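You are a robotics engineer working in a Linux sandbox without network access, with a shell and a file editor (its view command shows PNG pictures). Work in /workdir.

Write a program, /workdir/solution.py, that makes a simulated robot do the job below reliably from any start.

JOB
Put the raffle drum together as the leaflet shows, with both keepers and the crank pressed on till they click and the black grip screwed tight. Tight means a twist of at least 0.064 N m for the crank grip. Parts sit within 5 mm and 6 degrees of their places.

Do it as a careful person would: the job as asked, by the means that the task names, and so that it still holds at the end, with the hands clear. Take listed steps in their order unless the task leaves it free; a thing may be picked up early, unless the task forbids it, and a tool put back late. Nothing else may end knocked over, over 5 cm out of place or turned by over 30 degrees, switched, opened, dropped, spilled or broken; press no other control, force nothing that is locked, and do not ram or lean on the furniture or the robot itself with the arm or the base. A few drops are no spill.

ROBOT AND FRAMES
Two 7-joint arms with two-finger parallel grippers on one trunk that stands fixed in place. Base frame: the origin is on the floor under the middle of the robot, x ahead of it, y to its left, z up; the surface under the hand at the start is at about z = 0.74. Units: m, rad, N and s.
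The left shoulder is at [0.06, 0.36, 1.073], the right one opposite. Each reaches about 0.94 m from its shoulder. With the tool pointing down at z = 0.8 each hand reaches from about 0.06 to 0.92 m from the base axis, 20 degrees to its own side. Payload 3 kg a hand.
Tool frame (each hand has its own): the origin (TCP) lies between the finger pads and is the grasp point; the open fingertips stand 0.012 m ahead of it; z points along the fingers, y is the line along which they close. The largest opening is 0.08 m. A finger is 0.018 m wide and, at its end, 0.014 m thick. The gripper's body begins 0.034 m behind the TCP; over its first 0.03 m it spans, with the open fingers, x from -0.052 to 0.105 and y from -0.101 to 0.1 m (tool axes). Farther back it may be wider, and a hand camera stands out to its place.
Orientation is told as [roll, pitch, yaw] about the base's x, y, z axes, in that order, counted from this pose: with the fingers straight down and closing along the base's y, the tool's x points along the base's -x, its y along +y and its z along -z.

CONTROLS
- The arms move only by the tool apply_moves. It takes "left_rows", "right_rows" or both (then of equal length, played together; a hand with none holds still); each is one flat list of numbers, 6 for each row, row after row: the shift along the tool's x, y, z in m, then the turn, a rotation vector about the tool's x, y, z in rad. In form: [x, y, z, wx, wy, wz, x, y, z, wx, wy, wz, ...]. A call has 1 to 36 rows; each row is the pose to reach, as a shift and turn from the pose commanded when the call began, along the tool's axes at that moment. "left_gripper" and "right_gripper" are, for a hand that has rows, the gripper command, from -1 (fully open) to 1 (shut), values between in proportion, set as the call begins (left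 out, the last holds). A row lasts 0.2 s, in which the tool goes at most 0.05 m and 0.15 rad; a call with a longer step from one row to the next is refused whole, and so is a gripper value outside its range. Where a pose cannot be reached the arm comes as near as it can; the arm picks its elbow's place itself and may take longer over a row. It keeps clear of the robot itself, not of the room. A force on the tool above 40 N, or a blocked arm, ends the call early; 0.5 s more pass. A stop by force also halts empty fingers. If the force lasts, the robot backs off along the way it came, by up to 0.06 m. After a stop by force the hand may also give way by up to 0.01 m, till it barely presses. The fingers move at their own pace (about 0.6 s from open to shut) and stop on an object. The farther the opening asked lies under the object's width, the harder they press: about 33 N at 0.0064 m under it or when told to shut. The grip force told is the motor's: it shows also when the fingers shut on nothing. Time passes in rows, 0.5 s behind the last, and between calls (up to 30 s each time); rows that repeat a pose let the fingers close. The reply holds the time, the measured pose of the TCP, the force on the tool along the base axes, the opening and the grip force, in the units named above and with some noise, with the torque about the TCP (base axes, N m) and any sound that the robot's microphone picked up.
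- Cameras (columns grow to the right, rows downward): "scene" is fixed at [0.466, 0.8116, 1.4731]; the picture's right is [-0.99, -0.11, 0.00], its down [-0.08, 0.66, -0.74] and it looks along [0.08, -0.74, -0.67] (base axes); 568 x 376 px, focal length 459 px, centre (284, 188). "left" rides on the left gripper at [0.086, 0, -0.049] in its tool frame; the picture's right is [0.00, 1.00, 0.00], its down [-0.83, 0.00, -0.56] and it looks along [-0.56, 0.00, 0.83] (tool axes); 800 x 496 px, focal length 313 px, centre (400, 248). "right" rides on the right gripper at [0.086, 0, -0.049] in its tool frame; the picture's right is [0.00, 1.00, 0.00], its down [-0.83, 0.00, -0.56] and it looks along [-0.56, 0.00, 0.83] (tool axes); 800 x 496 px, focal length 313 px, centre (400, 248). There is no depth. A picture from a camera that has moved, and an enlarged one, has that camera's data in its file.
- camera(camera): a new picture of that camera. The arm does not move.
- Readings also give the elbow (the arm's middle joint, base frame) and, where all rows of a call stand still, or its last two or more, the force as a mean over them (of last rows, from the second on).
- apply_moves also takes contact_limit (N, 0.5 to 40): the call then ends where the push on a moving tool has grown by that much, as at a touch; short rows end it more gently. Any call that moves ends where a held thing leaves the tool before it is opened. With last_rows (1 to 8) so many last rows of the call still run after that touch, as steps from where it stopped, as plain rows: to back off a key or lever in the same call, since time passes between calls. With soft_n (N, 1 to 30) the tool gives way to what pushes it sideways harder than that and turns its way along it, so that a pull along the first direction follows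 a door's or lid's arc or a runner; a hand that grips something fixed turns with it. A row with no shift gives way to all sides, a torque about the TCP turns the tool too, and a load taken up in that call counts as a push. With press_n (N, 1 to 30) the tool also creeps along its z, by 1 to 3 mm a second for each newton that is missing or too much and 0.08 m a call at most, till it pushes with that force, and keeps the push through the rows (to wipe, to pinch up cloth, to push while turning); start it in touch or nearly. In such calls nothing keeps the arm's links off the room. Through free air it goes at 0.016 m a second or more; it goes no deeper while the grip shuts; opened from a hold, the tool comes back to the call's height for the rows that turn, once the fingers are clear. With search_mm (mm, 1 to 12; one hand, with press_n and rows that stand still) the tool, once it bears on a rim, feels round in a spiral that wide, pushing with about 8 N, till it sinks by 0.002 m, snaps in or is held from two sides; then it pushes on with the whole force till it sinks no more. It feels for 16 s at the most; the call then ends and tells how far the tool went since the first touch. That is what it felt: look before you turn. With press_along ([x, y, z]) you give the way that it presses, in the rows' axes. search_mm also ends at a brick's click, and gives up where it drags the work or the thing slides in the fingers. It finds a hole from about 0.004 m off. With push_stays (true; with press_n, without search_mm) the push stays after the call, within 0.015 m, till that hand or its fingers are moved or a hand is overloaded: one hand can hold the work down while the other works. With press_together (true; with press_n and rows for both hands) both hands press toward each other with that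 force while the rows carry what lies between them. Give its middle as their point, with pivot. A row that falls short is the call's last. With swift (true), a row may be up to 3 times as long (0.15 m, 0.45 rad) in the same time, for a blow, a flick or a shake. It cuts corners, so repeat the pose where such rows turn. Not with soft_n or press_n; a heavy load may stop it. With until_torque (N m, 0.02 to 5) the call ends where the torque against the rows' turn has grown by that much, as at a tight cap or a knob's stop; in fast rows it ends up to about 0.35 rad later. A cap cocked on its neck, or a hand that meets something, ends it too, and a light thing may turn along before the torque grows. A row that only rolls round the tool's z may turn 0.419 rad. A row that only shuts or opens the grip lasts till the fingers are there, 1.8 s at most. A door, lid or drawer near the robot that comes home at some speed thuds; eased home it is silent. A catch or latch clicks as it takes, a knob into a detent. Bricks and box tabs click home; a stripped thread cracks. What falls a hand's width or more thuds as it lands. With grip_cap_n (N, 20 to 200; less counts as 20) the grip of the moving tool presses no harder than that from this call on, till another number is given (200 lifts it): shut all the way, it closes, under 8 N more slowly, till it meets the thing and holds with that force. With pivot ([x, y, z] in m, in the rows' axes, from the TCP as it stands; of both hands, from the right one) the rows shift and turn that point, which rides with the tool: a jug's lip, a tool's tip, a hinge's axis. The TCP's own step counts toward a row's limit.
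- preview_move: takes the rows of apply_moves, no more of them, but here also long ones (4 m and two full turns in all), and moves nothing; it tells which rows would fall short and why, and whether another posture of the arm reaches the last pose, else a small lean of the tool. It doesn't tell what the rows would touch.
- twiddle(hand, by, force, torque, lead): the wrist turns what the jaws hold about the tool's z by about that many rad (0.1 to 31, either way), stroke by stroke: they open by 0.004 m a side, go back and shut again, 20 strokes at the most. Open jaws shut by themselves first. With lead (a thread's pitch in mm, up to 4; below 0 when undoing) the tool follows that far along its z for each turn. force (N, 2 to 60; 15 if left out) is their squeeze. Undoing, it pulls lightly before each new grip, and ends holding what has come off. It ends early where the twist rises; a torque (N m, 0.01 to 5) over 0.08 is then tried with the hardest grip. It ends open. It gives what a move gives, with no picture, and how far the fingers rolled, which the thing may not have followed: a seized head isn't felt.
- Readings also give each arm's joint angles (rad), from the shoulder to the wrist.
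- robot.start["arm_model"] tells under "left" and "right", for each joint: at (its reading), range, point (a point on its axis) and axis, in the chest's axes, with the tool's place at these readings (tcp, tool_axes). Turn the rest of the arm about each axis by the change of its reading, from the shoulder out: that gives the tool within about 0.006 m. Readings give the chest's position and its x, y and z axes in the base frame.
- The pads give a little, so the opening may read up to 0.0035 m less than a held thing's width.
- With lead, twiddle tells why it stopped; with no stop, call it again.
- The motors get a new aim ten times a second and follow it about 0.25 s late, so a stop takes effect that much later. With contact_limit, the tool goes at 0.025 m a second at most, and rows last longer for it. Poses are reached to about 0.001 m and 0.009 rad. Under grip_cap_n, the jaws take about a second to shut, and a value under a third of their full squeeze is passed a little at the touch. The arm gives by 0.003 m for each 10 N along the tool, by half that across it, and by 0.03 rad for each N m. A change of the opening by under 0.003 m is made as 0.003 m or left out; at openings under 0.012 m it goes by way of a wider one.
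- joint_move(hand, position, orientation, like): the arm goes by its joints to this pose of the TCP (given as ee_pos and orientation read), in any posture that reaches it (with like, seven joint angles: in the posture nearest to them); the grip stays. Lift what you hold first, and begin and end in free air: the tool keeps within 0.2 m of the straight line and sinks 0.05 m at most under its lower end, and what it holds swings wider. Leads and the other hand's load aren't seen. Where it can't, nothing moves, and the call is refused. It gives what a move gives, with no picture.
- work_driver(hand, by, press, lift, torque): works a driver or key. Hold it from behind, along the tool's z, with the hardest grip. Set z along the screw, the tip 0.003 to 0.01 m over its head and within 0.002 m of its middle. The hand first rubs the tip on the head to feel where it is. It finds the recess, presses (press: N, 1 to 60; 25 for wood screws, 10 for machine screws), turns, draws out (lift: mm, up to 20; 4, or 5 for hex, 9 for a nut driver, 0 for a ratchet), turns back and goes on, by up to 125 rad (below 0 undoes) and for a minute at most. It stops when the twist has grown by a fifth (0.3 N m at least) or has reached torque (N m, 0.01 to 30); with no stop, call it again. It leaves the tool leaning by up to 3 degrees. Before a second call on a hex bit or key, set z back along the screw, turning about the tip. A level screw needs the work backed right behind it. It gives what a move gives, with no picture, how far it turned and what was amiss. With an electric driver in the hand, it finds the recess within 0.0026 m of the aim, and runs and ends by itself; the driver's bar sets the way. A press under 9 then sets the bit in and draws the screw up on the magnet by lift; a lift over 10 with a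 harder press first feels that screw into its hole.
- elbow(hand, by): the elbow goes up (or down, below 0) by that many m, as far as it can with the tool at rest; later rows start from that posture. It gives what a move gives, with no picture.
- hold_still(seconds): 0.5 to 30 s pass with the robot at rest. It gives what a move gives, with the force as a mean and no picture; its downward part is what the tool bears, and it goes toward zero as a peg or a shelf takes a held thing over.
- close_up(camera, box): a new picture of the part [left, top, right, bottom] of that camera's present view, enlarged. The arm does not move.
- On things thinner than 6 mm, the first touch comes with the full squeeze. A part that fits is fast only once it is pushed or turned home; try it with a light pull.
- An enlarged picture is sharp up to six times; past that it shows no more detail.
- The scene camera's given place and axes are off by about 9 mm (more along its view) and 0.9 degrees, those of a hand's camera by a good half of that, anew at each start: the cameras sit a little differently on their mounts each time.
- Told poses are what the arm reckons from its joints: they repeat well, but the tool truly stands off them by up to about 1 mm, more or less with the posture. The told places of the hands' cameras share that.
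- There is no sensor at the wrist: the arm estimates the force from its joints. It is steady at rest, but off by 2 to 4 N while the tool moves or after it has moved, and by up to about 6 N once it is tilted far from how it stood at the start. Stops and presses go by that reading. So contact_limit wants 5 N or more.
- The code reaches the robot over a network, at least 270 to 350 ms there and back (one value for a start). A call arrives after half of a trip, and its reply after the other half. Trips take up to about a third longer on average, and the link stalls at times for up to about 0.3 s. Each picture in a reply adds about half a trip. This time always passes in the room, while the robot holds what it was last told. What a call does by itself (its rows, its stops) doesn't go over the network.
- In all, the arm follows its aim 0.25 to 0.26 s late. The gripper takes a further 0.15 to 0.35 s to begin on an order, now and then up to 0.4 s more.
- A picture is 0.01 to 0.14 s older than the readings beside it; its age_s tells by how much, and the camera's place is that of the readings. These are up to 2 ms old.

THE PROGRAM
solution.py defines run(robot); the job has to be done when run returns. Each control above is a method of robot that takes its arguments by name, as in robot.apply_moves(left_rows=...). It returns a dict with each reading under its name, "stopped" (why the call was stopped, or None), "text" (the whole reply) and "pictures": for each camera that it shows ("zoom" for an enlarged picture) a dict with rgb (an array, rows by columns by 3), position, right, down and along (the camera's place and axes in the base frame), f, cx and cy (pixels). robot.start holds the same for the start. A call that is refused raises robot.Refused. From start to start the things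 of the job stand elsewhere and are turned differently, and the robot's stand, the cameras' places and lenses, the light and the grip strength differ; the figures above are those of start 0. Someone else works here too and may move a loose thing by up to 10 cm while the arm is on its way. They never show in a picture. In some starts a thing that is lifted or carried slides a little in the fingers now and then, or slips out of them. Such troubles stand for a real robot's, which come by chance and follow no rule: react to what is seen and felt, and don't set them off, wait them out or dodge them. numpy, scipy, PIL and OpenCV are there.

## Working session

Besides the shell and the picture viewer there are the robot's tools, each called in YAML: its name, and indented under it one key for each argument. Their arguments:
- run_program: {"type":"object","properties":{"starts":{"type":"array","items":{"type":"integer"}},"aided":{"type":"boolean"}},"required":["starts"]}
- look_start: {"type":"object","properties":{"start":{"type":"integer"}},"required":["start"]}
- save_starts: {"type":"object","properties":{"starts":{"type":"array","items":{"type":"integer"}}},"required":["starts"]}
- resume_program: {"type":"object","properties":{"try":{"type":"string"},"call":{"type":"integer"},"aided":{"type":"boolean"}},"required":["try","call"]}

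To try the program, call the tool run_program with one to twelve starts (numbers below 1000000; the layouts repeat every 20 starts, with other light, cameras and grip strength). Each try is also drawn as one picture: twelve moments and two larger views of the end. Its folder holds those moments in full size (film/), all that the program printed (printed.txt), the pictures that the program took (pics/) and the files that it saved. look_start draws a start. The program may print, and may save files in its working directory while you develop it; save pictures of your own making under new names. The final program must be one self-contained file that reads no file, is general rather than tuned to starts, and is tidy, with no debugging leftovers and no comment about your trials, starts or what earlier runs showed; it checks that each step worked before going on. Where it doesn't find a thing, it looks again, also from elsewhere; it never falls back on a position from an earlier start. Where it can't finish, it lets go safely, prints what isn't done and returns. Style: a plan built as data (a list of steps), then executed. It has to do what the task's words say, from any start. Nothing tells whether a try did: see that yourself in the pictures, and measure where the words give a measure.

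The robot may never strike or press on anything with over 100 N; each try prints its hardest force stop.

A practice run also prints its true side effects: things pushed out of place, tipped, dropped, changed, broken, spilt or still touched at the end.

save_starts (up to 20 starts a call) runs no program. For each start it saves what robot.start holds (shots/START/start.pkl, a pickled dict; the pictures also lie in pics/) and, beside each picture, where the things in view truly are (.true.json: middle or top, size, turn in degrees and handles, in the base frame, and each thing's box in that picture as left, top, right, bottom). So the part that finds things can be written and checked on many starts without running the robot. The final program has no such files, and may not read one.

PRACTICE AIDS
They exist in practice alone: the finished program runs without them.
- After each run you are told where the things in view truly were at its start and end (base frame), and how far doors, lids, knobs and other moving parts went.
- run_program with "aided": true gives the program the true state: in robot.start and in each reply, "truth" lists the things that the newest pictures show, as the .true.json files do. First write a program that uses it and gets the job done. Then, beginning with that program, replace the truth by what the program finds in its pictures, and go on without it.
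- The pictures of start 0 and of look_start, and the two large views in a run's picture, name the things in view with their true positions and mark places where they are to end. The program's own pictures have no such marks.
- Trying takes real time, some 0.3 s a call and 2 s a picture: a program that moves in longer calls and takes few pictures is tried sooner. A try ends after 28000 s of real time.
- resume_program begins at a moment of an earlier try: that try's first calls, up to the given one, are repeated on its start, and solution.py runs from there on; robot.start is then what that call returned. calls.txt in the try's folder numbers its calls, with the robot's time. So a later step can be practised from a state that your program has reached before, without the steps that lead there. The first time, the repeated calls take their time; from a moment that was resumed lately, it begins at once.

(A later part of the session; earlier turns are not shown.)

```bash
cd /workdir; cat > tab.py <<'E'
import json,pickle
for s in range(20):
    T={}
    for c in ['scene','left','right']:
        for t in json.load(open(f'shots/{s}/pics/000_{c}.true.json'))['things']:
            T[(t['name'],tuple(t['centre']))]=t
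    d=pickle.load(open(f'shots/{s}/start.pkl','rb'))
    print('==',s,d['left_ee_pos'],d['right_ee_pos'],d['chest position'],d['chest axes'][0],d['pictures']['scene']['position'],[ (p['f'],p['rgb'].shape) for p in d['pictures'].values()])
    for k,t in T.items():
        print('   ',t['name'],t['centre'],t['size'],t['yaw'],t['tilt'],t['foot_top_z'])
E
python3 tab.py; python3 -c "
import numpy,scipy,cv2,PIL;print(numpy.__version__,scipy.__version__,cv2.__version__,PIL.__version__)"
```

```text
== 0 [0.4412, 0.3617, 1.0647] [0.5491, -0.1262, 1.0003] [0.0002, -0.0, 1.073] [1.0, -0.0002, 0.0] [0.466  0.8116 1.4731] [(459.0, (376, 568, 3)), (313.4, (496, 800, 3)), (313.4, (496, 800, 3))]
    raffle base [0.691, 0.147, 0.753] [0.25, 0.15, 0.026] -84.0 0 [0.74, 0.766]
    forked post [0.702, -0.063, 0.746] [0.012, 0.054, 0.143] -2.0 90 [0.74, 0.752]
    forked post [0.704, -0.141, 0.746] [0.012, 0.054, 0.143] 4.0 90 [0.74, 0.752]
    ticket drum [0.76, 0.396, 0.795] [0.11, 0.127, 0.223] -171.0 90 [0.74, 0.85]
    raffle sign [0.552, 0.244, 0.768] [0.12, 0.006, 0.046] -79.0 0 [0.745, 0.791]
    brass keeper [0.488, 0.117, 0.748] [0.018, 0.036, 0.016] -15.0 0 [0.74, 0.756]
    brass keeper [0.49, 0.349, 0.748] [0.018, 0.036, 0.016] 8.0 0 [0.74, 0.756]
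    drum crank [0.539, 0.004, 0.75] [0.074, 0.02, 0.02] 87.0 0 [0.74, 0.76]
    crank grip [0.487, 0.04, 0.752] [0.025, 0.025, 0.04] 25.0 84 [0.738, 0.767]
    sign rest [0.552, 0.244, 0.747] [0.06, 0.036, 0.014] -79.0 0 [0.74, 0.754]
    number card [0.506, 0.601, 0.754] [0.038, 0.052, 0.003] -92.0 0 [0.753, 0.756]
    number card [0.588, 0.601, 0.754] [0.038, 0.052, 0.003] -89.0 0 [0.753, 0.756]
    number card [0.506, 0.669, 0.754] [0.038, 0.052, 0.003] -90.0 0 [0.753, 0.756]
== 1 [0.51, 0.1413, 1.0651] [0.5059, -0.3523, 1.0094] [-0.0001, 0.0001, 1.073] [1.0, 0.0, 0.0] [ 0.289  -0.1723  1.8042] [(461.6, (376, 568, 3)), (313.4, (496, 800, 3)), (313.4, (496, 800, 3))]
    raffle base [0.518, 0.022, 0.753] [0.25, 0.15, 0.026] -90.0 0 [0.74, 0.766]
    forked post [0.576, -0.153, 0.746] [0.012, 0.054, 0.143] 2.0 90 [0.74, 0.752]
    forked post [0.675, -0.262, 0.746] [0.012, 0.054, 0.143] 6.0 90 [0.74, 0.752]
    ticket drum [0.546, 0.296, 0.795] [0.11, 0.127, 0.223] 177.0 90 [0.74, 0.85]
    raffle sign [0.364, -0.052, 0.768] [0.12, 0.006, 0.046] -78.0 0 [0.745, 0.791]
    brass keeper [0.388, 0.351, 0.748] [0.018, 0.036, 0.016] -74.0 0 [0.74, 0.756]
    brass keeper [0.405, 0.166, 0.748] [0.018, 0.036, 0.016] 127.0 0 [0.74, 0.756]
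    drum crank [0.371, 0.095, 0.75] [0.074, 0.02, 0.02] 144.0 0 [0.74, 0.76]
    crank grip [0.534, -0.241, 0.752] [0.025, 0.025, 0.04] -127.0 84 [0.737, 0.767]
    sign rest [0.364, -0.052, 0.747] [0.06, 0.036, 0.014] -78.0 0 [0.74, 0.754]
    leaflet [0.841, 0.03, 0.873] [0.42, 0.193, 0.265] -94.0 0 [0.74, 1.005]
== 2 [0.4571, 0.2547, 1.0321] [0.5481, -0.2452, 1.0415] [0.0, 0.0, 1.0731] [1.0, -0.0002, 0.0] [ 0.413  -0.0051  1.7902] [(405.0, (376, 568, 3)), (313.4, (496, 800, 3)), (313.4, (496, 800, 3))]
    raffle base [0.66, 0.047, 0.753] [0.25, 0.15, 0.026] 82.0 0 [0.74, 0.766]
    forked post [0.749, -0.143, 0.746] [0.012, 0.054, 0.143] 11.0 90 [0.74, 0.752]
    forked post [0.708, -0.24, 0.746] [0.012, 0.054, 0.143] 7.0 90 [0.74, 0.752]
    ticket drum [0.679, 0.278, 0.795] [0.11, 0.127, 0.223] 177.0 90 [0.74, 0.85]
    raffle sign [0.51, 0.015, 0.768] [0.12, 0.006, 0.046] -105.0 0 [0.745, 0.791]
    brass keeper [0.442, 0.177, 0.748] [0.018, 0.036, 0.016] 73.0 0 [0.74, 0.756]
    brass keeper [0.586, 0.387, 0.748] [0.018, 0.036, 0.016] -153.0 0 [0.74, 0.756]
    drum crank [0.599, -0.149, 0.75] [0.074, 0.02, 0.02] -48.0 0 [0.74, 0.76]
    crank grip [0.457, -0.115, 0.752] [0.025, 0.025, 0.04] 16.0 84 [0.738, 0.767]
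    number card [0.506, 0.501, 0.754] [0.038, 0.052, 0.003] -92.0 0 [0.753, 0.756]
    sign rest [0.51, 0.015, 0.747] [0.06, 0.036, 0.014] -105.0 0 [0.74, 0.754]
    number card [0.588, 0.501, 0.754] [0.038, 0.052, 0.003] -89.0 0 [0.753, 0.756]
    number card [0.506, 0.569, 0.754] [0.038, 0.052, 0.003] -90.0 0 [0.753, 0.756]
    card rest [0.629, 0.535, 0.746] [0.132, 0.324, 0.013] -90.0 0 [0.74, 0.753]
    number card [0.588, 0.569, 0.754] [0.038, 0.052, 0.003] -88.0 0 [0.753, 0.756]
== 3 [0.5031, 0.1349, 1.0313] [0.5494, -0.2746, 1.0601] [-0.0001, 0.0001, 1.073] [1.0, -0.0002, 0.0] [0.1181 0.6822 1.57  ] [(516.5, (376, 568, 3)), (313.4, (496, 800, 3)), (313.4, (496, 800, 3))]
    raffle base [0.544, 0.048, 0.753] [0.25, 0.15, 0.026] -108.0 0 [0.74, 0.766]
    forked post [0.599, -0.152, 0.746] [0.012, 0.054, 0.143] -11.0 90 [0.74, 0.752]
    forked post [0.559, -0.256, 0.746] [0.012, 0.054, 0.143] 8.0 90 [0.74, 0.752]
    ticket drum [0.502, 0.292, 0.795] [0.11, 0.127, 0.223] 174.0 90 [0.74, 0.85]
    raffle sign [0.32, 0.041, 0.768] [0.12, 0.006, 0.046] -92.0 0 [0.745, 0.791]
    brass keeper [0.397, 0.425, 0.748] [0.018, 0.036, 0.016] 1.0 0 [0.74, 0.756]
    brass keeper [0.329, 0.166, 0.748] [0.018, 0.036, 0.016] 5.0 0 [0.74, 0.756]
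    drum crank [0.464, -0.181, 0.75] [0.074, 0.02, 0.02] -178.0 0 [0.74, 0.76]
    crank grip [0.372, -0.207, 0.752] [0.025, 0.025, 0.04] -166.0 82 [0.733, 0.771]
    leaflet [0.778, 0.143, 0.873] [0.42, 0.193, 0.265] -90.0 0 [0.74, 1.005]
    sign rest [0.32, 0.041, 0.747] [0.06, 0.036, 0.014] -92.0 0 [0.74, 0.754]
== 4 [0.5823, 0.1966, 1.0354] [0.5936, -0.3126, 1.0521] [-0.0003, -0.0001, 1.073] [1.0, -0.0002, 0.0] [-0.1115  1.0633  1.9593] [(516.5, (376, 568, 3)), (313.4, (496, 800, 3)), (313.4, (496, 800, 3))]
    raffle base [0.719, 0.033, 0.753] [0.25, 0.15, 0.026] -41.0 0 [0.74, 0.766]
    forked post [0.739, -0.152, 0.746] [0.012, 0.054, 0.143] -3.0 90 [0.74, 0.752]
    forked post [0.753, -0.233, 0.746] [0.012, 0.054, 0.143] 7.0 90 [0.74, 0.752]
    ticket drum [0.731, 0.306, 0.795] [0.11, 0.127, 0.223] -150.0 90 [0.74, 0.85]
    raffle sign [0.524, 0.086, 0.768] [0.12, 0.006, 0.046] -118.0 0 [0.745, 0.791]
    brass keeper [0.51, 0.254, 0.748] [0.018, 0.036, 0.016] 131.0 0 [0.74, 0.756]
    brass keeper [0.533, 0.199, 0.748] [0.018, 0.036, 0.016] 59.0 0 [0.74, 0.756]
    drum crank [0.587, -0.215, 0.75] [0.074, 0.02, 0.02] 100.0 0 [0.74, 0.76]
    crank grip [0.53, -0.171, 0.752] [0.025, 0.025, 0.04] -58.0 84 [0.738, 0.767]
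    sign rest [0.524, 0.086, 0.747] [0.06, 0.036, 0.014] -118.0 0 [0.74, 0.754]
    number card [0.556, 0.501, 0.754] [0.038, 0.052, 0.003] -92.0 0 [0.753, 0.756]
    number card [0.638, 0.501, 0.754] [0.038, 0.052, 0.003] -89.0 0 [0.753, 0.756]
== 5 [0.5057, 0.1, 0.9918] [0.6173, -0.2829, 1.0548] [-0.0001, 0.0001, 1.073] [1.0, 0.0, 0.0] [ 0.0813 -0.9884  1.5642] [(516.5, (376, 568, 3)), (313.4, (496, 800, 3)), (313.4, (496, 800, 3))]
    raffle base [0.58, -0.018, 0.753] [0.25, 0.15, 0.026] 3.0 0 [0.74, 0.766]
    forked post [0.595, -0.195, 0.746] [0.012, 0.054, 0.143] 13.0 90 [0.74, 0.752]
    forked post [0.639, -0.292, 0.746] [0.012, 0.054, 0.143] -5.0 90 [0.74, 0.752]
    ticket drum [0.631, 0.237, 0.795] [0.11, 0.127, 0.223] -157.0 90 [0.74, 0.85]
    raffle sign [0.399, 0.037, 0.768] [0.12, 0.006, 0.046] -95.0 0 [0.745, 0.791]
    brass keeper [0.37, 0.317, 0.748] [0.018, 0.036, 0.016] -32.0 0 [0.74, 0.756]
    brass keeper [0.389, 0.184, 0.748] [0.018, 0.036, 0.016] 130.0 0 [0.74, 0.756]
    drum crank [0.438, -0.164, 0.75] [0.074, 0.02, 0.02] 146.0 0 [0.74, 0.76]
    crank grip [0.453, -0.241, 0.752] [0.025, 0.025, 0.04] -156.0 84 [0.738, 0.767]
    sign rest [0.399, 0.037, 0.747] [0.06, 0.036, 0.014] -95.0 0 [0.74, 0.754]
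    leaflet [0.877, 0.054, 0.873] [0.42, 0.193, 0.265] -89.0 0 [0.74, 1.005]
    number card [0.488, 0.451, 0.754] [0.038, 0.052, 0.003] -89.0 0 [0.753, 0.756]
    number card [0.406, 0.451, 0.754] [0.038, 0.052, 0.003] -92.0 0 [0.753, 0.756]
== 6 [0.5665, 0.1866, 1.0362] [0.5772, -0.2997, 1.0076] [-0.0001, -0.0002, 1.0729] [1.0, -0.0002, 0.0] [0.4814 0.1838 1.8354] [(438.7, (376, 568, 3)), (313.4, (496, 800, 3)), (313.4, (496, 800, 3))]
    raffle base [0.708, 0.035, 0.753] [0.25, 0.15, 0.026] -4.0 0 [0.74, 0.766]
    forked post [0.68, -0.197, 0.746] [0.012, 0.054, 0.143] 0.0 90 [0.74, 0.752]
    forked post [0.811, -0.298, 0.746] [0.012, 0.054, 0.143] -11.0 90 [0.74, 0.752]
    ticket drum [0.645, 0.242, 0.795] [0.11, 0.127, 0.223] -180.0 90 [0.74, 0.85]
    raffle sign [0.541, -0.063, 0.768] [0.12, 0.006, 0.046] -88.0 0 [0.745, 0.791]
    brass keeper [0.673, 0.371, 0.748] [0.018, 0.036, 0.016] -81.0 0 [0.74, 0.756]
    brass keeper [0.531, 0.1, 0.748] [0.018, 0.036, 0.016] -7.0 0 [0.74, 0.756]
    drum crank [0.54, -0.227, 0.75] [0.074, 0.02, 0.02] -115.0 0 [0.74, 0.76]
    crank grip [0.635, -0.318, 0.752] [0.025, 0.025, 0.04] -108.0 84 [0.738, 0.767]
    sign rest [0.541, -0.063, 0.747] [0.06, 0.036, 0.014] -88.0 0 [0.74, 0.754]
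    number card [0.556, 0.451, 0.754] [0.038, 0.052, 0.003] -92.0 0 [0.753, 0.756]
    number card [0.638, 0.451, 0.754] [0.038, 0.052, 0.003] -89.0 0 [0.753, 0.756]
    card rest [0.679, 0.485, 0.746] [0.132, 0.324, 0.013] -90.0 0 [0.74, 0.753]
    number card [0.556, 0.519, 0.754] [0.038, 0.052, 0.003] -90.0 0 [0.753, 0.756]
    number card [0.638, 0.519, 0.754] [0.038, 0.052, 0.003] -88.0 0 [0.753, 0.756]
    heading card [0.745, 0.485, 0.754] [0.114, 0.052, 0.003] -89.0 0 [0.753, 0.756]
== 7 [0.4844, 0.2596, 1.0655] [0.579, -0.1075, 1.0947] [-0.0, -0.0001, 1.0731] [1.0, -0.0002, 0.0] [0.003  0.7089 1.4515] [(513.6, (376, 568, 3)), (313.4, (496, 800, 3)), (313.4, (496, 800, 3))]
    raffle base [0.578, 0.103, 0.753] [0.25, 0.15, 0.026] 95.0 0 [0.74, 0.766]
    forked post [0.483, -0.075, 0.746] [0.012, 0.054, 0.143] 3.0 90 [0.74, 0.752]
    forked post [0.657, -0.178, 0.746] [0.012, 0.054, 0.143] 9.0 90 [0.74, 0.752]
    ticket drum [0.529, 0.368, 0.795] [0.11, 0.127, 0.223] -163.0 90 [0.74, 0.85]
    raffle sign [0.431, 0.132, 0.768] [0.12, 0.006, 0.046] -114.0 0 [0.745, 0.791]
    brass keeper [0.353, 0.136, 0.748] [0.018, 0.036, 0.016] 63.0 0 [0.74, 0.756]
    brass keeper [0.436, 0.244, 0.748] [0.018, 0.036, 0.016] 71.0 0 [0.74, 0.756]
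    drum crank [0.343, -0.118, 0.75] [0.074, 0.02, 0.02] 114.0 0 [0.74, 0.76]
    crank grip [0.379, 0.034, 0.752] [0.025, 0.025, 0.04] -8.0 84 [0.738, 0.767]
    sign rest [0.431, 0.132, 0.747] [0.06, 0.036, 0.014] -114.0 0 [0.74, 0.754]
    leaflet [0.801, 0.166, 0.873] [0.42, 0.193, 0.265] -93.0 0 [0.74, 1.005]
    number card [0.438, 0.551, 0.754] [0.038, 0.052, 0.003] -89.0 0 [0.753, 0.756]
    number card [0.356, 0.551, 0.754] [0.038, 0.052, 0.003] -92.0 0 [0.753, 0.756]
== 8 [0.6343, 0.2649, 1.0784] [0.608, -0.3412, 1.0334] [0.0001, 0.0001, 1.0729] [1.0, 0.0, 0.0] [ 0.3719 -0.0993  1.8314] [(455.7, (376, 568, 3)), (313.4, (496, 800, 3)), (313.4, (496, 800, 3))]
    raffle base [0.724, 0.052, 0.753] [0.25, 0.15, 0.026] -34.0 0 [0.74, 0.766]
    forked post [0.724, -0.141, 0.746] [0.012, 0.054, 0.143] -3.0 90 [0.74, 0.752]
    forked post [0.739, -0.241, 0.746] [0.012, 0.054, 0.143] 1.0 90 [0.74, 0.752]
    ticket drum [0.721, 0.282, 0.795] [0.11, 0.127, 0.223] -176.0 90 [0.74, 0.85]
    raffle sign [0.52, -0.017, 0.768] [0.12, 0.006, 0.046] -97.0 0 [0.745, 0.791]
    brass keeper [0.556, 0.419, 0.748] [0.018, 0.036, 0.016] 43.0 0 [0.74, 0.756]
    brass keeper [0.514, 0.238, 0.748] [0.018, 0.036, 0.016] -107.0 0 [0.74, 0.756]
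    drum crank [0.545, -0.179, 0.75] [0.074, 0.02, 0.02] 85.0 0 [0.74, 0.76]
    crank grip [0.882, -0.293, 0.752] [0.025, 0.025, 0.04] 39.0 84 [0.738, 0.767]
    number card [0.638, 0.501, 0.754] [0.038, 0.052, 0.003] -89.0 0 [0.753, 0.756]
    number card [0.556, 0.501, 0.754] [0.038, 0.052, 0.003] -92.0 0 [0.753, 0.756]
    card rest [0.679, 0.535, 0.746] [0.132, 0.324, 0.013] -90.0 0 [0.74, 0.753]
    heading card [0.745, 0.535, 0.754] [0.114, 0.052, 0.003] -89.0 0 [0.753, 0.756]
    sign rest [0.52, -0.017, 0.747] [0.06, 0.036, 0.014] -97.0 0 [0.74, 0.754]
    number card [0.638, 0.569, 0.754] [0.038, 0.052, 0.003] -88.0 0 [0.753, 0.756]
== 9 [0.4955, 0.2409, 1.0921] [0.5284, -0.148, 0.9887] [-0.0001, -0.0, 1.0729] [1.0, -0.0002, 0.0] [0.0513 0.6985 1.3483] [(499.3, (376, 568, 3)), (313.4, (496, 800, 3)), (313.4, (496, 800, 3))]
    raffle base [0.511, 0.103, 0.753] [0.25, 0.15, 0.026] -70.0 0 [0.74, 0.766]
    forked post [0.56, -0.097, 0.746] [0.012, 0.054, 0.143] -11.0 90 [0.74, 0.752]
    forked post [0.459, -0.2, 0.746] [0.012, 0.054, 0.143] -2.0 90 [0.74, 0.752]
    ticket drum [0.536, 0.34, 0.795] [0.11, 0.127, 0.223] 179.0 90 [0.74, 0.85]
    raffle sign [0.355, 0.107, 0.768] [0.12, 0.006, 0.046] -87.0 0 [0.745, 0.791]
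    brass keeper [0.398, 0.385, 0.748] [0.018, 0.036, 0.016] -2.0 0 [0.74, 0.756]
    brass keeper [0.368, 0.249, 0.748] [0.018, 0.036, 0.016] 166.0 0 [0.74, 0.756]
    drum crank [0.337, -0.044, 0.75] [0.074, 0.02, 0.02] -179.0 0 [0.74, 0.76]
    crank grip [0.309, -0.144, 0.752] [0.025, 0.025, 0.04] 116.0 84 [0.737, 0.767]
    leaflet [0.779, 0.015, 0.873] [0.42, 0.193, 0.265] -97.0 0 [0.74, 1.005]
    sign rest [0.355, 0.107, 0.747] [0.06, 0.036, 0.014] -87.0 0 [0.74, 0.754]
== 10 [0.5066, 0.0952, 1.0111] [0.475, -0.3209, 1.094] [-0.0, -0.0001, 1.0731] [1.0, -0.0002, 0.0] [ 0.0418 -1.0012  1.5089] [(516.5, (376, 568, 3)), (313.4, (496, 800, 3)), (313.4, (496, 800, 3))]
    raffle base [0.625, -0.046, 0.753] [0.25, 0.15, 0.026] -82.0 0 [0.74, 0.766]
    forked post [0.681, -0.248, 0.746] [0.012, 0.054, 0.143] -15.0 90 [0.74, 0.752]
    forked post [0.676, -0.349, 0.746] [0.012, 0.054, 0.143] 7.0 90 [0.74, 0.752]
    ticket drum [0.638, 0.201, 0.795] [0.11, 0.127, 0.223] -173.0 90 [0.74, 0.85]
    raffle sign [0.487, 0.024, 0.768] [0.12, 0.006, 0.046] -80.0 0 [0.745, 0.791]
    brass keeper [0.472, 0.215, 0.748] [0.018, 0.036, 0.016] 63.0 0 [0.74, 0.756]
    brass keeper [0.561, 0.313, 0.748] [0.018, 0.036, 0.016] 65.0 0 [0.74, 0.756]
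    drum crank [0.476, -0.274, 0.75] [0.074, 0.02, 0.02] 41.0 0 [0.74, 0.76]
    crank grip [0.487, -0.369, 0.752] [0.025, 0.025, 0.04] -103.0 84 [0.738, 0.767]
    sign rest [0.487, 0.024, 0.747] [0.06, 0.036, 0.014] -80.0 0 [0.74, 0.754]
    number card [0.538, 0.401, 0.754] [0.038, 0.052, 0.003] -89.0 0 [0.753, 0.756]
    number card [0.456, 0.401, 0.754] [0.038, 0.052, 0.003] -92.0 0 [0.753, 0.756]
    card rest [0.579, 0.435, 0.746] [0.132, 0.324, 0.013] -90.0 0 [0.74, 0.753]
    heading card [0.645, 0.435, 0.754] [0.114, 0.052, 0.003] -89.0 0 [0.753, 0.756]
== 11 [0.6578, 0.1999, 0.9872] [0.6045, -0.2562, 1.0315] [0.0001, 0.0001, 1.0731] [1.0, -0.0002, 0.0] [0.3835 0.0774 1.8085] [(379.0, (376, 568, 3)), (313.4, (496, 800, 3)), (313.4, (496, 800, 3))]
    raffle base [0.613, 0.057, 0.753] [0.25, 0.15, 0.026] -93.0 0 [0.74, 0.766]
    forked post [0.662, -0.129, 0.746] [0.012, 0.054, 0.143] 9.0 90 [0.74, 0.752]
    forked post [0.705, -0.263, 0.746] [0.012, 0.054, 0.143] -2.0 90 [0.74, 0.752]
    ticket drum [0.643, 0.301, 0.795] [0.11, 0.127, 0.223] -173.0 90 [0.74, 0.85]
    raffle sign [0.467, 0.104, 0.768] [0.12, 0.006, 0.046] -74.0 0 [0.745, 0.791]
    brass keeper [0.57, 0.418, 0.748] [0.018, 0.036, 0.016] 95.0 0 [0.74, 0.756]
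    brass keeper [0.485, 0.203, 0.748] [0.018, 0.036, 0.016] -119.0 0 [0.74, 0.756]
    drum crank [0.767, 0.036, 0.75] [0.074, 0.02, 0.02] 57.0 0 [0.74, 0.76]
    crank grip [0.505, -0.222, 0.752] [0.025, 0.025, 0.04] -75.0 84 [0.738, 0.767]
    sign rest [0.467, 0.104, 0.747] [0.06, 0.036, 0.014] -74.0 0 [0.74, 0.754]
    number card [0.588, 0.501, 0.754] [0.038, 0.052, 0.003] -89.0 0 [0.753, 0.756]
    leaflet [0.948, -0.038, 0.873] [0.42, 0.193, 0.265] -82.0 0 [0.74, 1.005]
    heading card [0.695, 0.535, 0.754] [0.114, 0.052, 0.003] -89.0 0 [0.753, 0.756]
    card rest [0.629, 0.535, 0.746] [0.132, 0.324, 0.013] -90.0 0 [0.74, 0.753]
    number card [0.588, 0.569, 0.754] [0.038, 0.052, 0.003] -88.0 0 [0.753, 0.756]
== 12 [0.6176, 0.1503, 0.9969] [0.5655, -0.4051, 0.9879] [0.0, -0.0001, 1.0728] [1.0, -0.0002, 0.0] [-0.0219 -0.7897  1.1153] [(516.5, (376, 568, 3)), (313.4, (496, 800, 3)), (313.4, (496, 800, 3))]
    raffle base [0.512, -0.037, 0.753] [0.25, 0.15, 0.026] -87.0 0 [0.74, 0.766]
    forked post [0.48, -0.237, 0.746] [0.012, 0.054, 0.143] -16.0 90 [0.74, 0.752]
    forked post [0.657, -0.285, 0.746] [0.012, 0.054, 0.143] 16.0 90 [0.74, 0.752]
    ticket drum [0.582, 0.186, 0.795] [0.11, 0.127, 0.223] 173.0 90 [0.74, 0.85]
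    raffle sign [0.371, -0.067, 0.768] [0.12, 0.006, 0.046] -92.0 0 [0.745, 0.791]
    brass keeper [0.629, 0.052, 0.748] [0.018, 0.036, 0.016] 112.0 0 [0.74, 0.756]
    brass keeper [0.426, 0.141, 0.748] [0.018, 0.036, 0.016] 98.0 0 [0.74, 0.756]
    drum crank [0.459, -0.345, 0.75] [0.074, 0.02, 0.02] -75.0 0 [0.74, 0.76]
    crank grip [0.386, -0.385, 0.752] [0.025, 0.025, 0.04] -115.0 84 [0.738, 0.767]
    leaflet [0.833, 0.067, 0.873] [0.42, 0.193, 0.265] -86.0 0 [0.74, 1.005]
    number card [0.488, 0.401, 0.754] [0.038, 0.052, 0.003] -89.0 0 [0.753, 0.756]
    heading card [0.595, 0.435, 0.754] [0.114, 0.052, 0.003] -89.0 0 [0.753, 0.756]
    card rest [0.529, 0.435, 0.746] [0.132, 0.324, 0.013] -90.0 0 [0.74, 0.753]
    number card [0.406, 0.401, 0.754] [0.038, 0.052, 0.003] -92.0 0 [0.753, 0.756]
    sign rest [0.371, -0.067, 0.747] [0.06, 0.036, 0.014] -92.0 0 [0.74, 0.754]
    number card [0.488, 0.469, 0.754] [0.038, 0.052, 0.003] -88.0 0 [0.753, 0.756]
== 13 [0.4451, 0.2578, 1.0059] [0.6005, -0.184, 1.0075] [-0.0001, 0.0, 1.073] [1.0, -0.0002, 0.0] [ 0.5573 -0.6706  1.3997] [(472.8, (376, 568, 3)), (313.4, (496, 800, 3)), (313.4, (496, 800, 3))]
    raffle base [0.571, 0.062, 0.753] [0.25, 0.15, 0.026] -92.0 0 [0.74, 0.766]
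    forked post [0.598, -0.12, 0.746] [0.012, 0.054, 0.143] -11.0 90 [0.74, 0.752]
    forked post [0.632, -0.224, 0.746] [0.012, 0.054, 0.143] 16.0 90 [0.74, 0.752]
    ticket drum [0.603, 0.28, 0.795] [0.11, 0.127, 0.223] -174.0 90 [0.74, 0.85]
    raffle sign [0.435, 0.075, 0.768] [0.12, 0.006, 0.046] -67.0 0 [0.745, 0.791]
    brass keeper [0.727, 0.057, 0.748] [0.018, 0.036, 0.016] -54.0 0 [0.74, 0.756]
    brass keeper [0.426, 0.353, 0.748] [0.018, 0.036, 0.016] 43.0 0 [0.74, 0.756]
    drum crank [0.423, -0.08, 0.75] [0.074, 0.02, 0.02] -62.0 0 [0.74, 0.76]
    crank grip [0.5, -0.247, 0.752] [0.025, 0.025, 0.04] -151.0 84 [0.737, 0.767]
    sign rest [0.435, 0.075, 0.747] [0.06, 0.036, 0.014] -67.0 0 [0.74, 0.754]
    number card [0.456, 0.501, 0.754] [0.038, 0.052, 0.003] -92.0 0 [0.753, 0.756]
    number card [0.538, 0.501, 0.754] [0.038, 0.052, 0.003] -89.0 0 [0.753, 0.756]
    number card [0.456, 0.569, 0.754] [0.038, 0.052, 0.003] -90.0 0 [0.753, 0.756]
    card rest [0.579, 0.535, 0.746] [0.132, 0.324, 0.013] -90.0 0 [0.74, 0.753]
    leaflet [0.918, 0.003, 0.873] [0.42, 0.193, 0.265] -79.0 0 [0.74, 1.005]
    number card [0.538, 0.569, 0.754] [0.038, 0.052, 0.003] -88.0 0 [0.753, 0.756]
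== 14 [0.6348, 0.254, 1.0778] [0.6622, -0.2183, 1.0926] [-0.0002, 0.0, 1.0731] [1.0, -0.0002, 0.0] [ 0.3348 -0.0602  1.7619] [(392.9, (376, 568, 3)), (313.4, (496, 800, 3)), (313.4, (496, 800, 3))]
    raffle base [0.631, 0.12, 0.753] [0.25, 0.15, 0.026] 21.0 0 [0.74, 0.766]
    forked post [0.698, -0.087, 0.746] [0.012, 0.054, 0.143] 9.0 90 [0.74, 0.752]
    forked post [0.547, -0.202, 0.746] [0.012, 0.054, 0.143] -6.0 90 [0.74, 0.752]
    ticket drum [0.664, 0.347, 0.795] [0.11, 0.127, 0.223] 167.0 90 [0.74, 0.85]
    raffle sign [0.429, 0.194, 0.768] [0.12, 0.006, 0.046] -89.0 0 [0.745, 0.791]
    brass keeper [0.476, 0.312, 0.748] [0.018, 0.036, 0.016] 177.0 0 [0.74, 0.756]
    brass keeper [0.433, 0.065, 0.748] [0.018, 0.036, 0.016] -157.0 0 [0.74, 0.756]
    drum crank [0.502, -0.107, 0.75] [0.074, 0.02, 0.02] -165.0 0 [0.74, 0.76]
    crank grip [0.415, -0.219, 0.752] [0.025, 0.025, 0.04] 179.0 84 [0.738, 0.767]
    sign rest [0.429, 0.194, 0.747] [0.06, 0.036, 0.014] -89.0 0 [0.74, 0.754]
    leaflet [0.928, 0.014, 0.873] [0.42, 0.193, 0.265] -88.0 0 [0.74, 1.005]
    number card [0.538, 0.551, 0.754] [0.038, 0.052, 0.003] -89.0 0 [0.753, 0.756]
== 15 [0.601, 0.1589, 1.0765] [0.557, -0.302, 1.0215] [-0.0, -0.0002, 1.073] [1.0, 0.0, 0.0] [0.2337 0.964  1.7232] [(516.5, (376, 568, 3)), (313.4, (496, 800, 3)), (313.4, (496, 800, 3))]
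    raffle base [0.679, 0.019, 0.753] [0.25, 0.15, 0.026] 165.0 0 [0.74, 0.766]
    forked post [0.74, -0.147, 0.746] [0.012, 0.054, 0.143] -2.0 90 [0.74, 0.752]
    forked post [0.778, -0.281, 0.746] [0.012, 0.054, 0.143] 19.0 90 [0.74, 0.752]
    ticket drum [0.619, 0.261, 0.795] [0.11, 0.127, 0.223] 168.0 90 [0.74, 0.85]
    raffle sign [0.484, -0.08, 0.768] [0.12, 0.006, 0.046] -109.0 0 [0.745, 0.791]
    brass keeper [0.452, 0.04, 0.748] [0.018, 0.036, 0.016] -141.0 0 [0.74, 0.756]
    brass keeper [0.442, 0.198, 0.748] [0.018, 0.036, 0.016] -97.0 0 [0.74, 0.756]
    drum crank [0.617, -0.299, 0.75] [0.074, 0.02, 0.02] 39.0 0 [0.74, 0.76]
    crank grip [0.555, -0.161, 0.752] [0.025, 0.025, 0.04] -153.0 82 [0.733, 0.771]
    sign rest [0.484, -0.08, 0.747] [0.06, 0.036, 0.014] -109.0 0 [0.74, 0.754]
    number card [0.588, 0.451, 0.754] [0.038, 0.052, 0.003] -89.0 0 [0.753, 0.756]
    number card [0.506, 0.451, 0.754] [0.038, 0.052, 0.003] -92.0 0 [0.753, 0.756]
== 16 [0.5669, 0.1575, 1.0006] [0.5516, -0.4267, 1.0248] [-0.0, -0.0, 1.0729] [1.0, -0.0002, 0.0] [0.0967 0.6398 1.3731] [(404.5, (376, 568, 3)), (313.4, (496, 800, 3)), (313.4, (496, 800, 3))]
    raffle base [0.557, -0.016, 0.753] [0.25, 0.15, 0.026] -65.0 0 [0.74, 0.766]
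    forked post [0.532, -0.207, 0.746] [0.012, 0.054, 0.143] 1.0 90 [0.74, 0.752]
    forked post [0.578, -0.31, 0.746] [0.012, 0.054, 0.143] 10.0 90 [0.74, 0.752]
    ticket drum [0.451, 0.221, 0.795] [0.11, 0.127, 0.223] 179.0 90 [0.74, 0.85]
    raffle sign [0.36, -0.052, 0.768] [0.12, 0.006, 0.046] -93.0 0 [0.745, 0.791]
    brass keeper [0.384, 0.341, 0.748] [0.018, 0.036, 0.016] -170.0 0 [0.74, 0.756]
    brass keeper [0.385, 0.061, 0.748] [0.018, 0.036, 0.016] -119.0 0 [0.74, 0.756]
    drum crank [0.374, -0.235, 0.75] [0.074, 0.02, 0.02] -17.0 0 [0.74, 0.76]
    crank grip [0.374, -0.151, 0.752] [0.025, 0.025, 0.04] -167.0 84 [0.738, 0.767]
    leaflet [0.816, -0.013, 0.873] [0.42, 0.193, 0.265] -95.0 0 [0.74, 1.005]
    sign rest [0.36, -0.052, 0.747] [0.06, 0.036, 0.014] -93.0 0 [0.74, 0.754]
    number card [0.438, 0.451, 0.754] [0.038, 0.052, 0.003] -89.0 0 [0.753, 0.756]
    heading card [0.545, 0.485, 0.754] [0.114, 0.052, 0.003] -89.0 0 [0.753, 0.756]
    card rest [0.479, 0.485, 0.746] [0.132, 0.324, 0.013] -90.0 0 [0.74, 0.753]
== 17 [0.4552, 0.3082, 1.0582] [0.4084, -0.0419, 1.057] [-0.0001, 0.0001, 1.073] [1.0, 0.0, 0.0] [ 0.1833 -0.5077  1.4744] [(516.5, (376, 568, 3)), (313.4, (496, 800, 3)), (313.4, (496, 800, 3))]
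    raffle base [0.524, 0.119, 0.753] [0.25, 0.15, 0.026] -85.0 0 [0.74, 0.766]
    forked post [0.553, -0.063, 0.746] [0.012, 0.054, 0.143] 4.0 90 [0.74, 0.752]
    forked post [0.531, -0.159, 0.746] [0.012, 0.054, 0.143] 12.0 90 [0.74, 0.752]
    ticket drum [0.575, 0.406, 0.795] [0.11, 0.127, 0.223] 179.0 90 [0.74, 0.85]
    raffle sign [0.333, 0.194, 0.768] [0.12, 0.006, 0.046] -82.0 0 [0.745, 0.791]
    brass keeper [0.309, 0.433, 0.748] [0.018, 0.036, 0.016] 167.0 0 [0.74, 0.756]
    brass keeper [0.404, 0.308, 0.748] [0.018, 0.036, 0.016] -98.0 0 [0.74, 0.756]
    drum crank [0.303, 0.036, 0.75] [0.074, 0.02, 0.02] -84.0 0 [0.74, 0.76]
    crank grip [0.388, -0.006, 0.752] [0.025, 0.025, 0.04] 44.0 84 [0.738, 0.767]
    sign rest [0.333, 0.194, 0.747] [0.06, 0.036, 0.014] -82.0 0 [0.74, 0.754]
    number card [0.438, 0.601, 0.754] [0.038, 0.052, 0.003] -89.0 0 [0.753, 0.756]
    number card [0.356, 0.601, 0.754] [0.038, 0.052, 0.003] -92.0 0 [0.753, 0.756]
== 18 [0.4722, 0.2649, 1.0508] [0.6456, -0.1353, 0.9946] [-0.0, -0.0, 1.073] [1.0, 0.0, 0.0] [-0.0607  1.0534  2.1814] [(516.5, (376, 568, 3)), (313.4, (496, 800, 3)), (313.4, (496, 800, 3))]
    raffle base [0.506, 0.145, 0.753] [0.25, 0.15, 0.026] -87.0 0 [0.74, 0.766]
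    forked post [0.523, -0.042, 0.746] [0.012, 0.054, 0.143] 11.0 90 [0.74, 0.752]
    forked post [0.612, -0.161, 0.746] [0.012, 0.054, 0.143] 7.0 90 [0.74, 0.752]
    ticket drum [0.579, 0.385, 0.795] [0.11, 0.127, 0.223] -169.0 90 [0.74, 0.85]
    raffle sign [0.369, 0.14, 0.768] [0.12, 0.006, 0.046] -86.0 0 [0.745, 0.791]
    brass keeper [0.377, 0.374, 0.748] [0.018, 0.036, 0.016] 172.0 0 [0.74, 0.756]
    brass keeper [0.675, 0.188, 0.748] [0.018, 0.036, 0.016] -19.0 0 [0.74, 0.756]
    drum crank [0.423, -0.139, 0.75] [0.074, 0.02, 0.02] -110.0 0 [0.74, 0.76]
    crank grip [0.367, 0.01, 0.752] [0.025, 0.025, 0.04] -148.0 84 [0.738, 0.767]
    leaflet [0.854, 0.025, 0.873] [0.42, 0.193, 0.265] -94.0 0 [0.74, 1.005]
    sign rest [0.369, 0.14, 0.747] [0.06, 0.036, 0.014] -86.0 0 [0.74, 0.754]
    number card [0.488, 0.601, 0.754] [0.038, 0.052, 0.003] -89.0 0 [0.753, 0.756]
== 19 [0.5027, 0.1863, 1.067] [0.5903, -0.2929, 1.0891] [-0.0001, -0.0001, 1.0727] [1.0, -0.0002, 0.0] [0.096  0.8979 2.2295] [(516.5, (376, 568, 3)), (313.4, (496, 800, 3)), (313.4, (496, 800, 3))]
    raffle base [0.683, 0.063, 0.753] [0.25, 0.15, 0.026] -91.0 0 [0.74, 0.766]
    forked post [0.799, -0.129, 0.746] [0.012, 0.054, 0.143] -1.0 90 [0.74, 0.752]
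    forked post [0.804, -0.219, 0.746] [0.012, 0.054, 0.143] -1.0 90 [0.74, 0.752]
    ticket drum [0.708, 0.305, 0.795] [0.11, 0.127, 0.223] -179.0 90 [0.74, 0.85]
    raffle sign [0.549, -0.004, 0.768] [0.12, 0.006, 0.046] -79.0 0 [0.745, 0.791]
    brass keeper [0.517, -0.13, 0.748] [0.018, 0.036, 0.016] 33.0 0 [0.74, 0.756]
    brass keeper [0.522, 0.372, 0.748] [0.018, 0.036, 0.016] 165.0 0 [0.74, 0.756]
    drum crank [0.587, -0.144, 0.75] [0.074, 0.02, 0.02] 27.0 0 [0.74, 0.76]
    crank grip [0.67, -0.265, 0.752] [0.025, 0.025, 0.04] -91.0 84 [0.738, 0.767]
    sign rest [0.549, -0.004, 0.747] [0.06, 0.036, 0.014] -79.0 0 [0.74, 0.754]
    number card [0.556, 0.501, 0.754] [0.038, 0.052, 0.003] -92.0 0 [0.753, 0.756]
2.3.5 1.16.1 4.12.0 12.3.0
```

```bash
cd /workdir; python3 -c "
from PIL import Image
for k in range(2):
  im=Image.new('RGB',(568*3,376*4))
  for i in range(10):
    im.paste(Image.open(f'shots/{k*10+i}/pics/000_scene.png'),((i%3)*568,(i//3)*376))
  im.save(f'pics/sc{k}.png')
"
```

```text
(no output)
```

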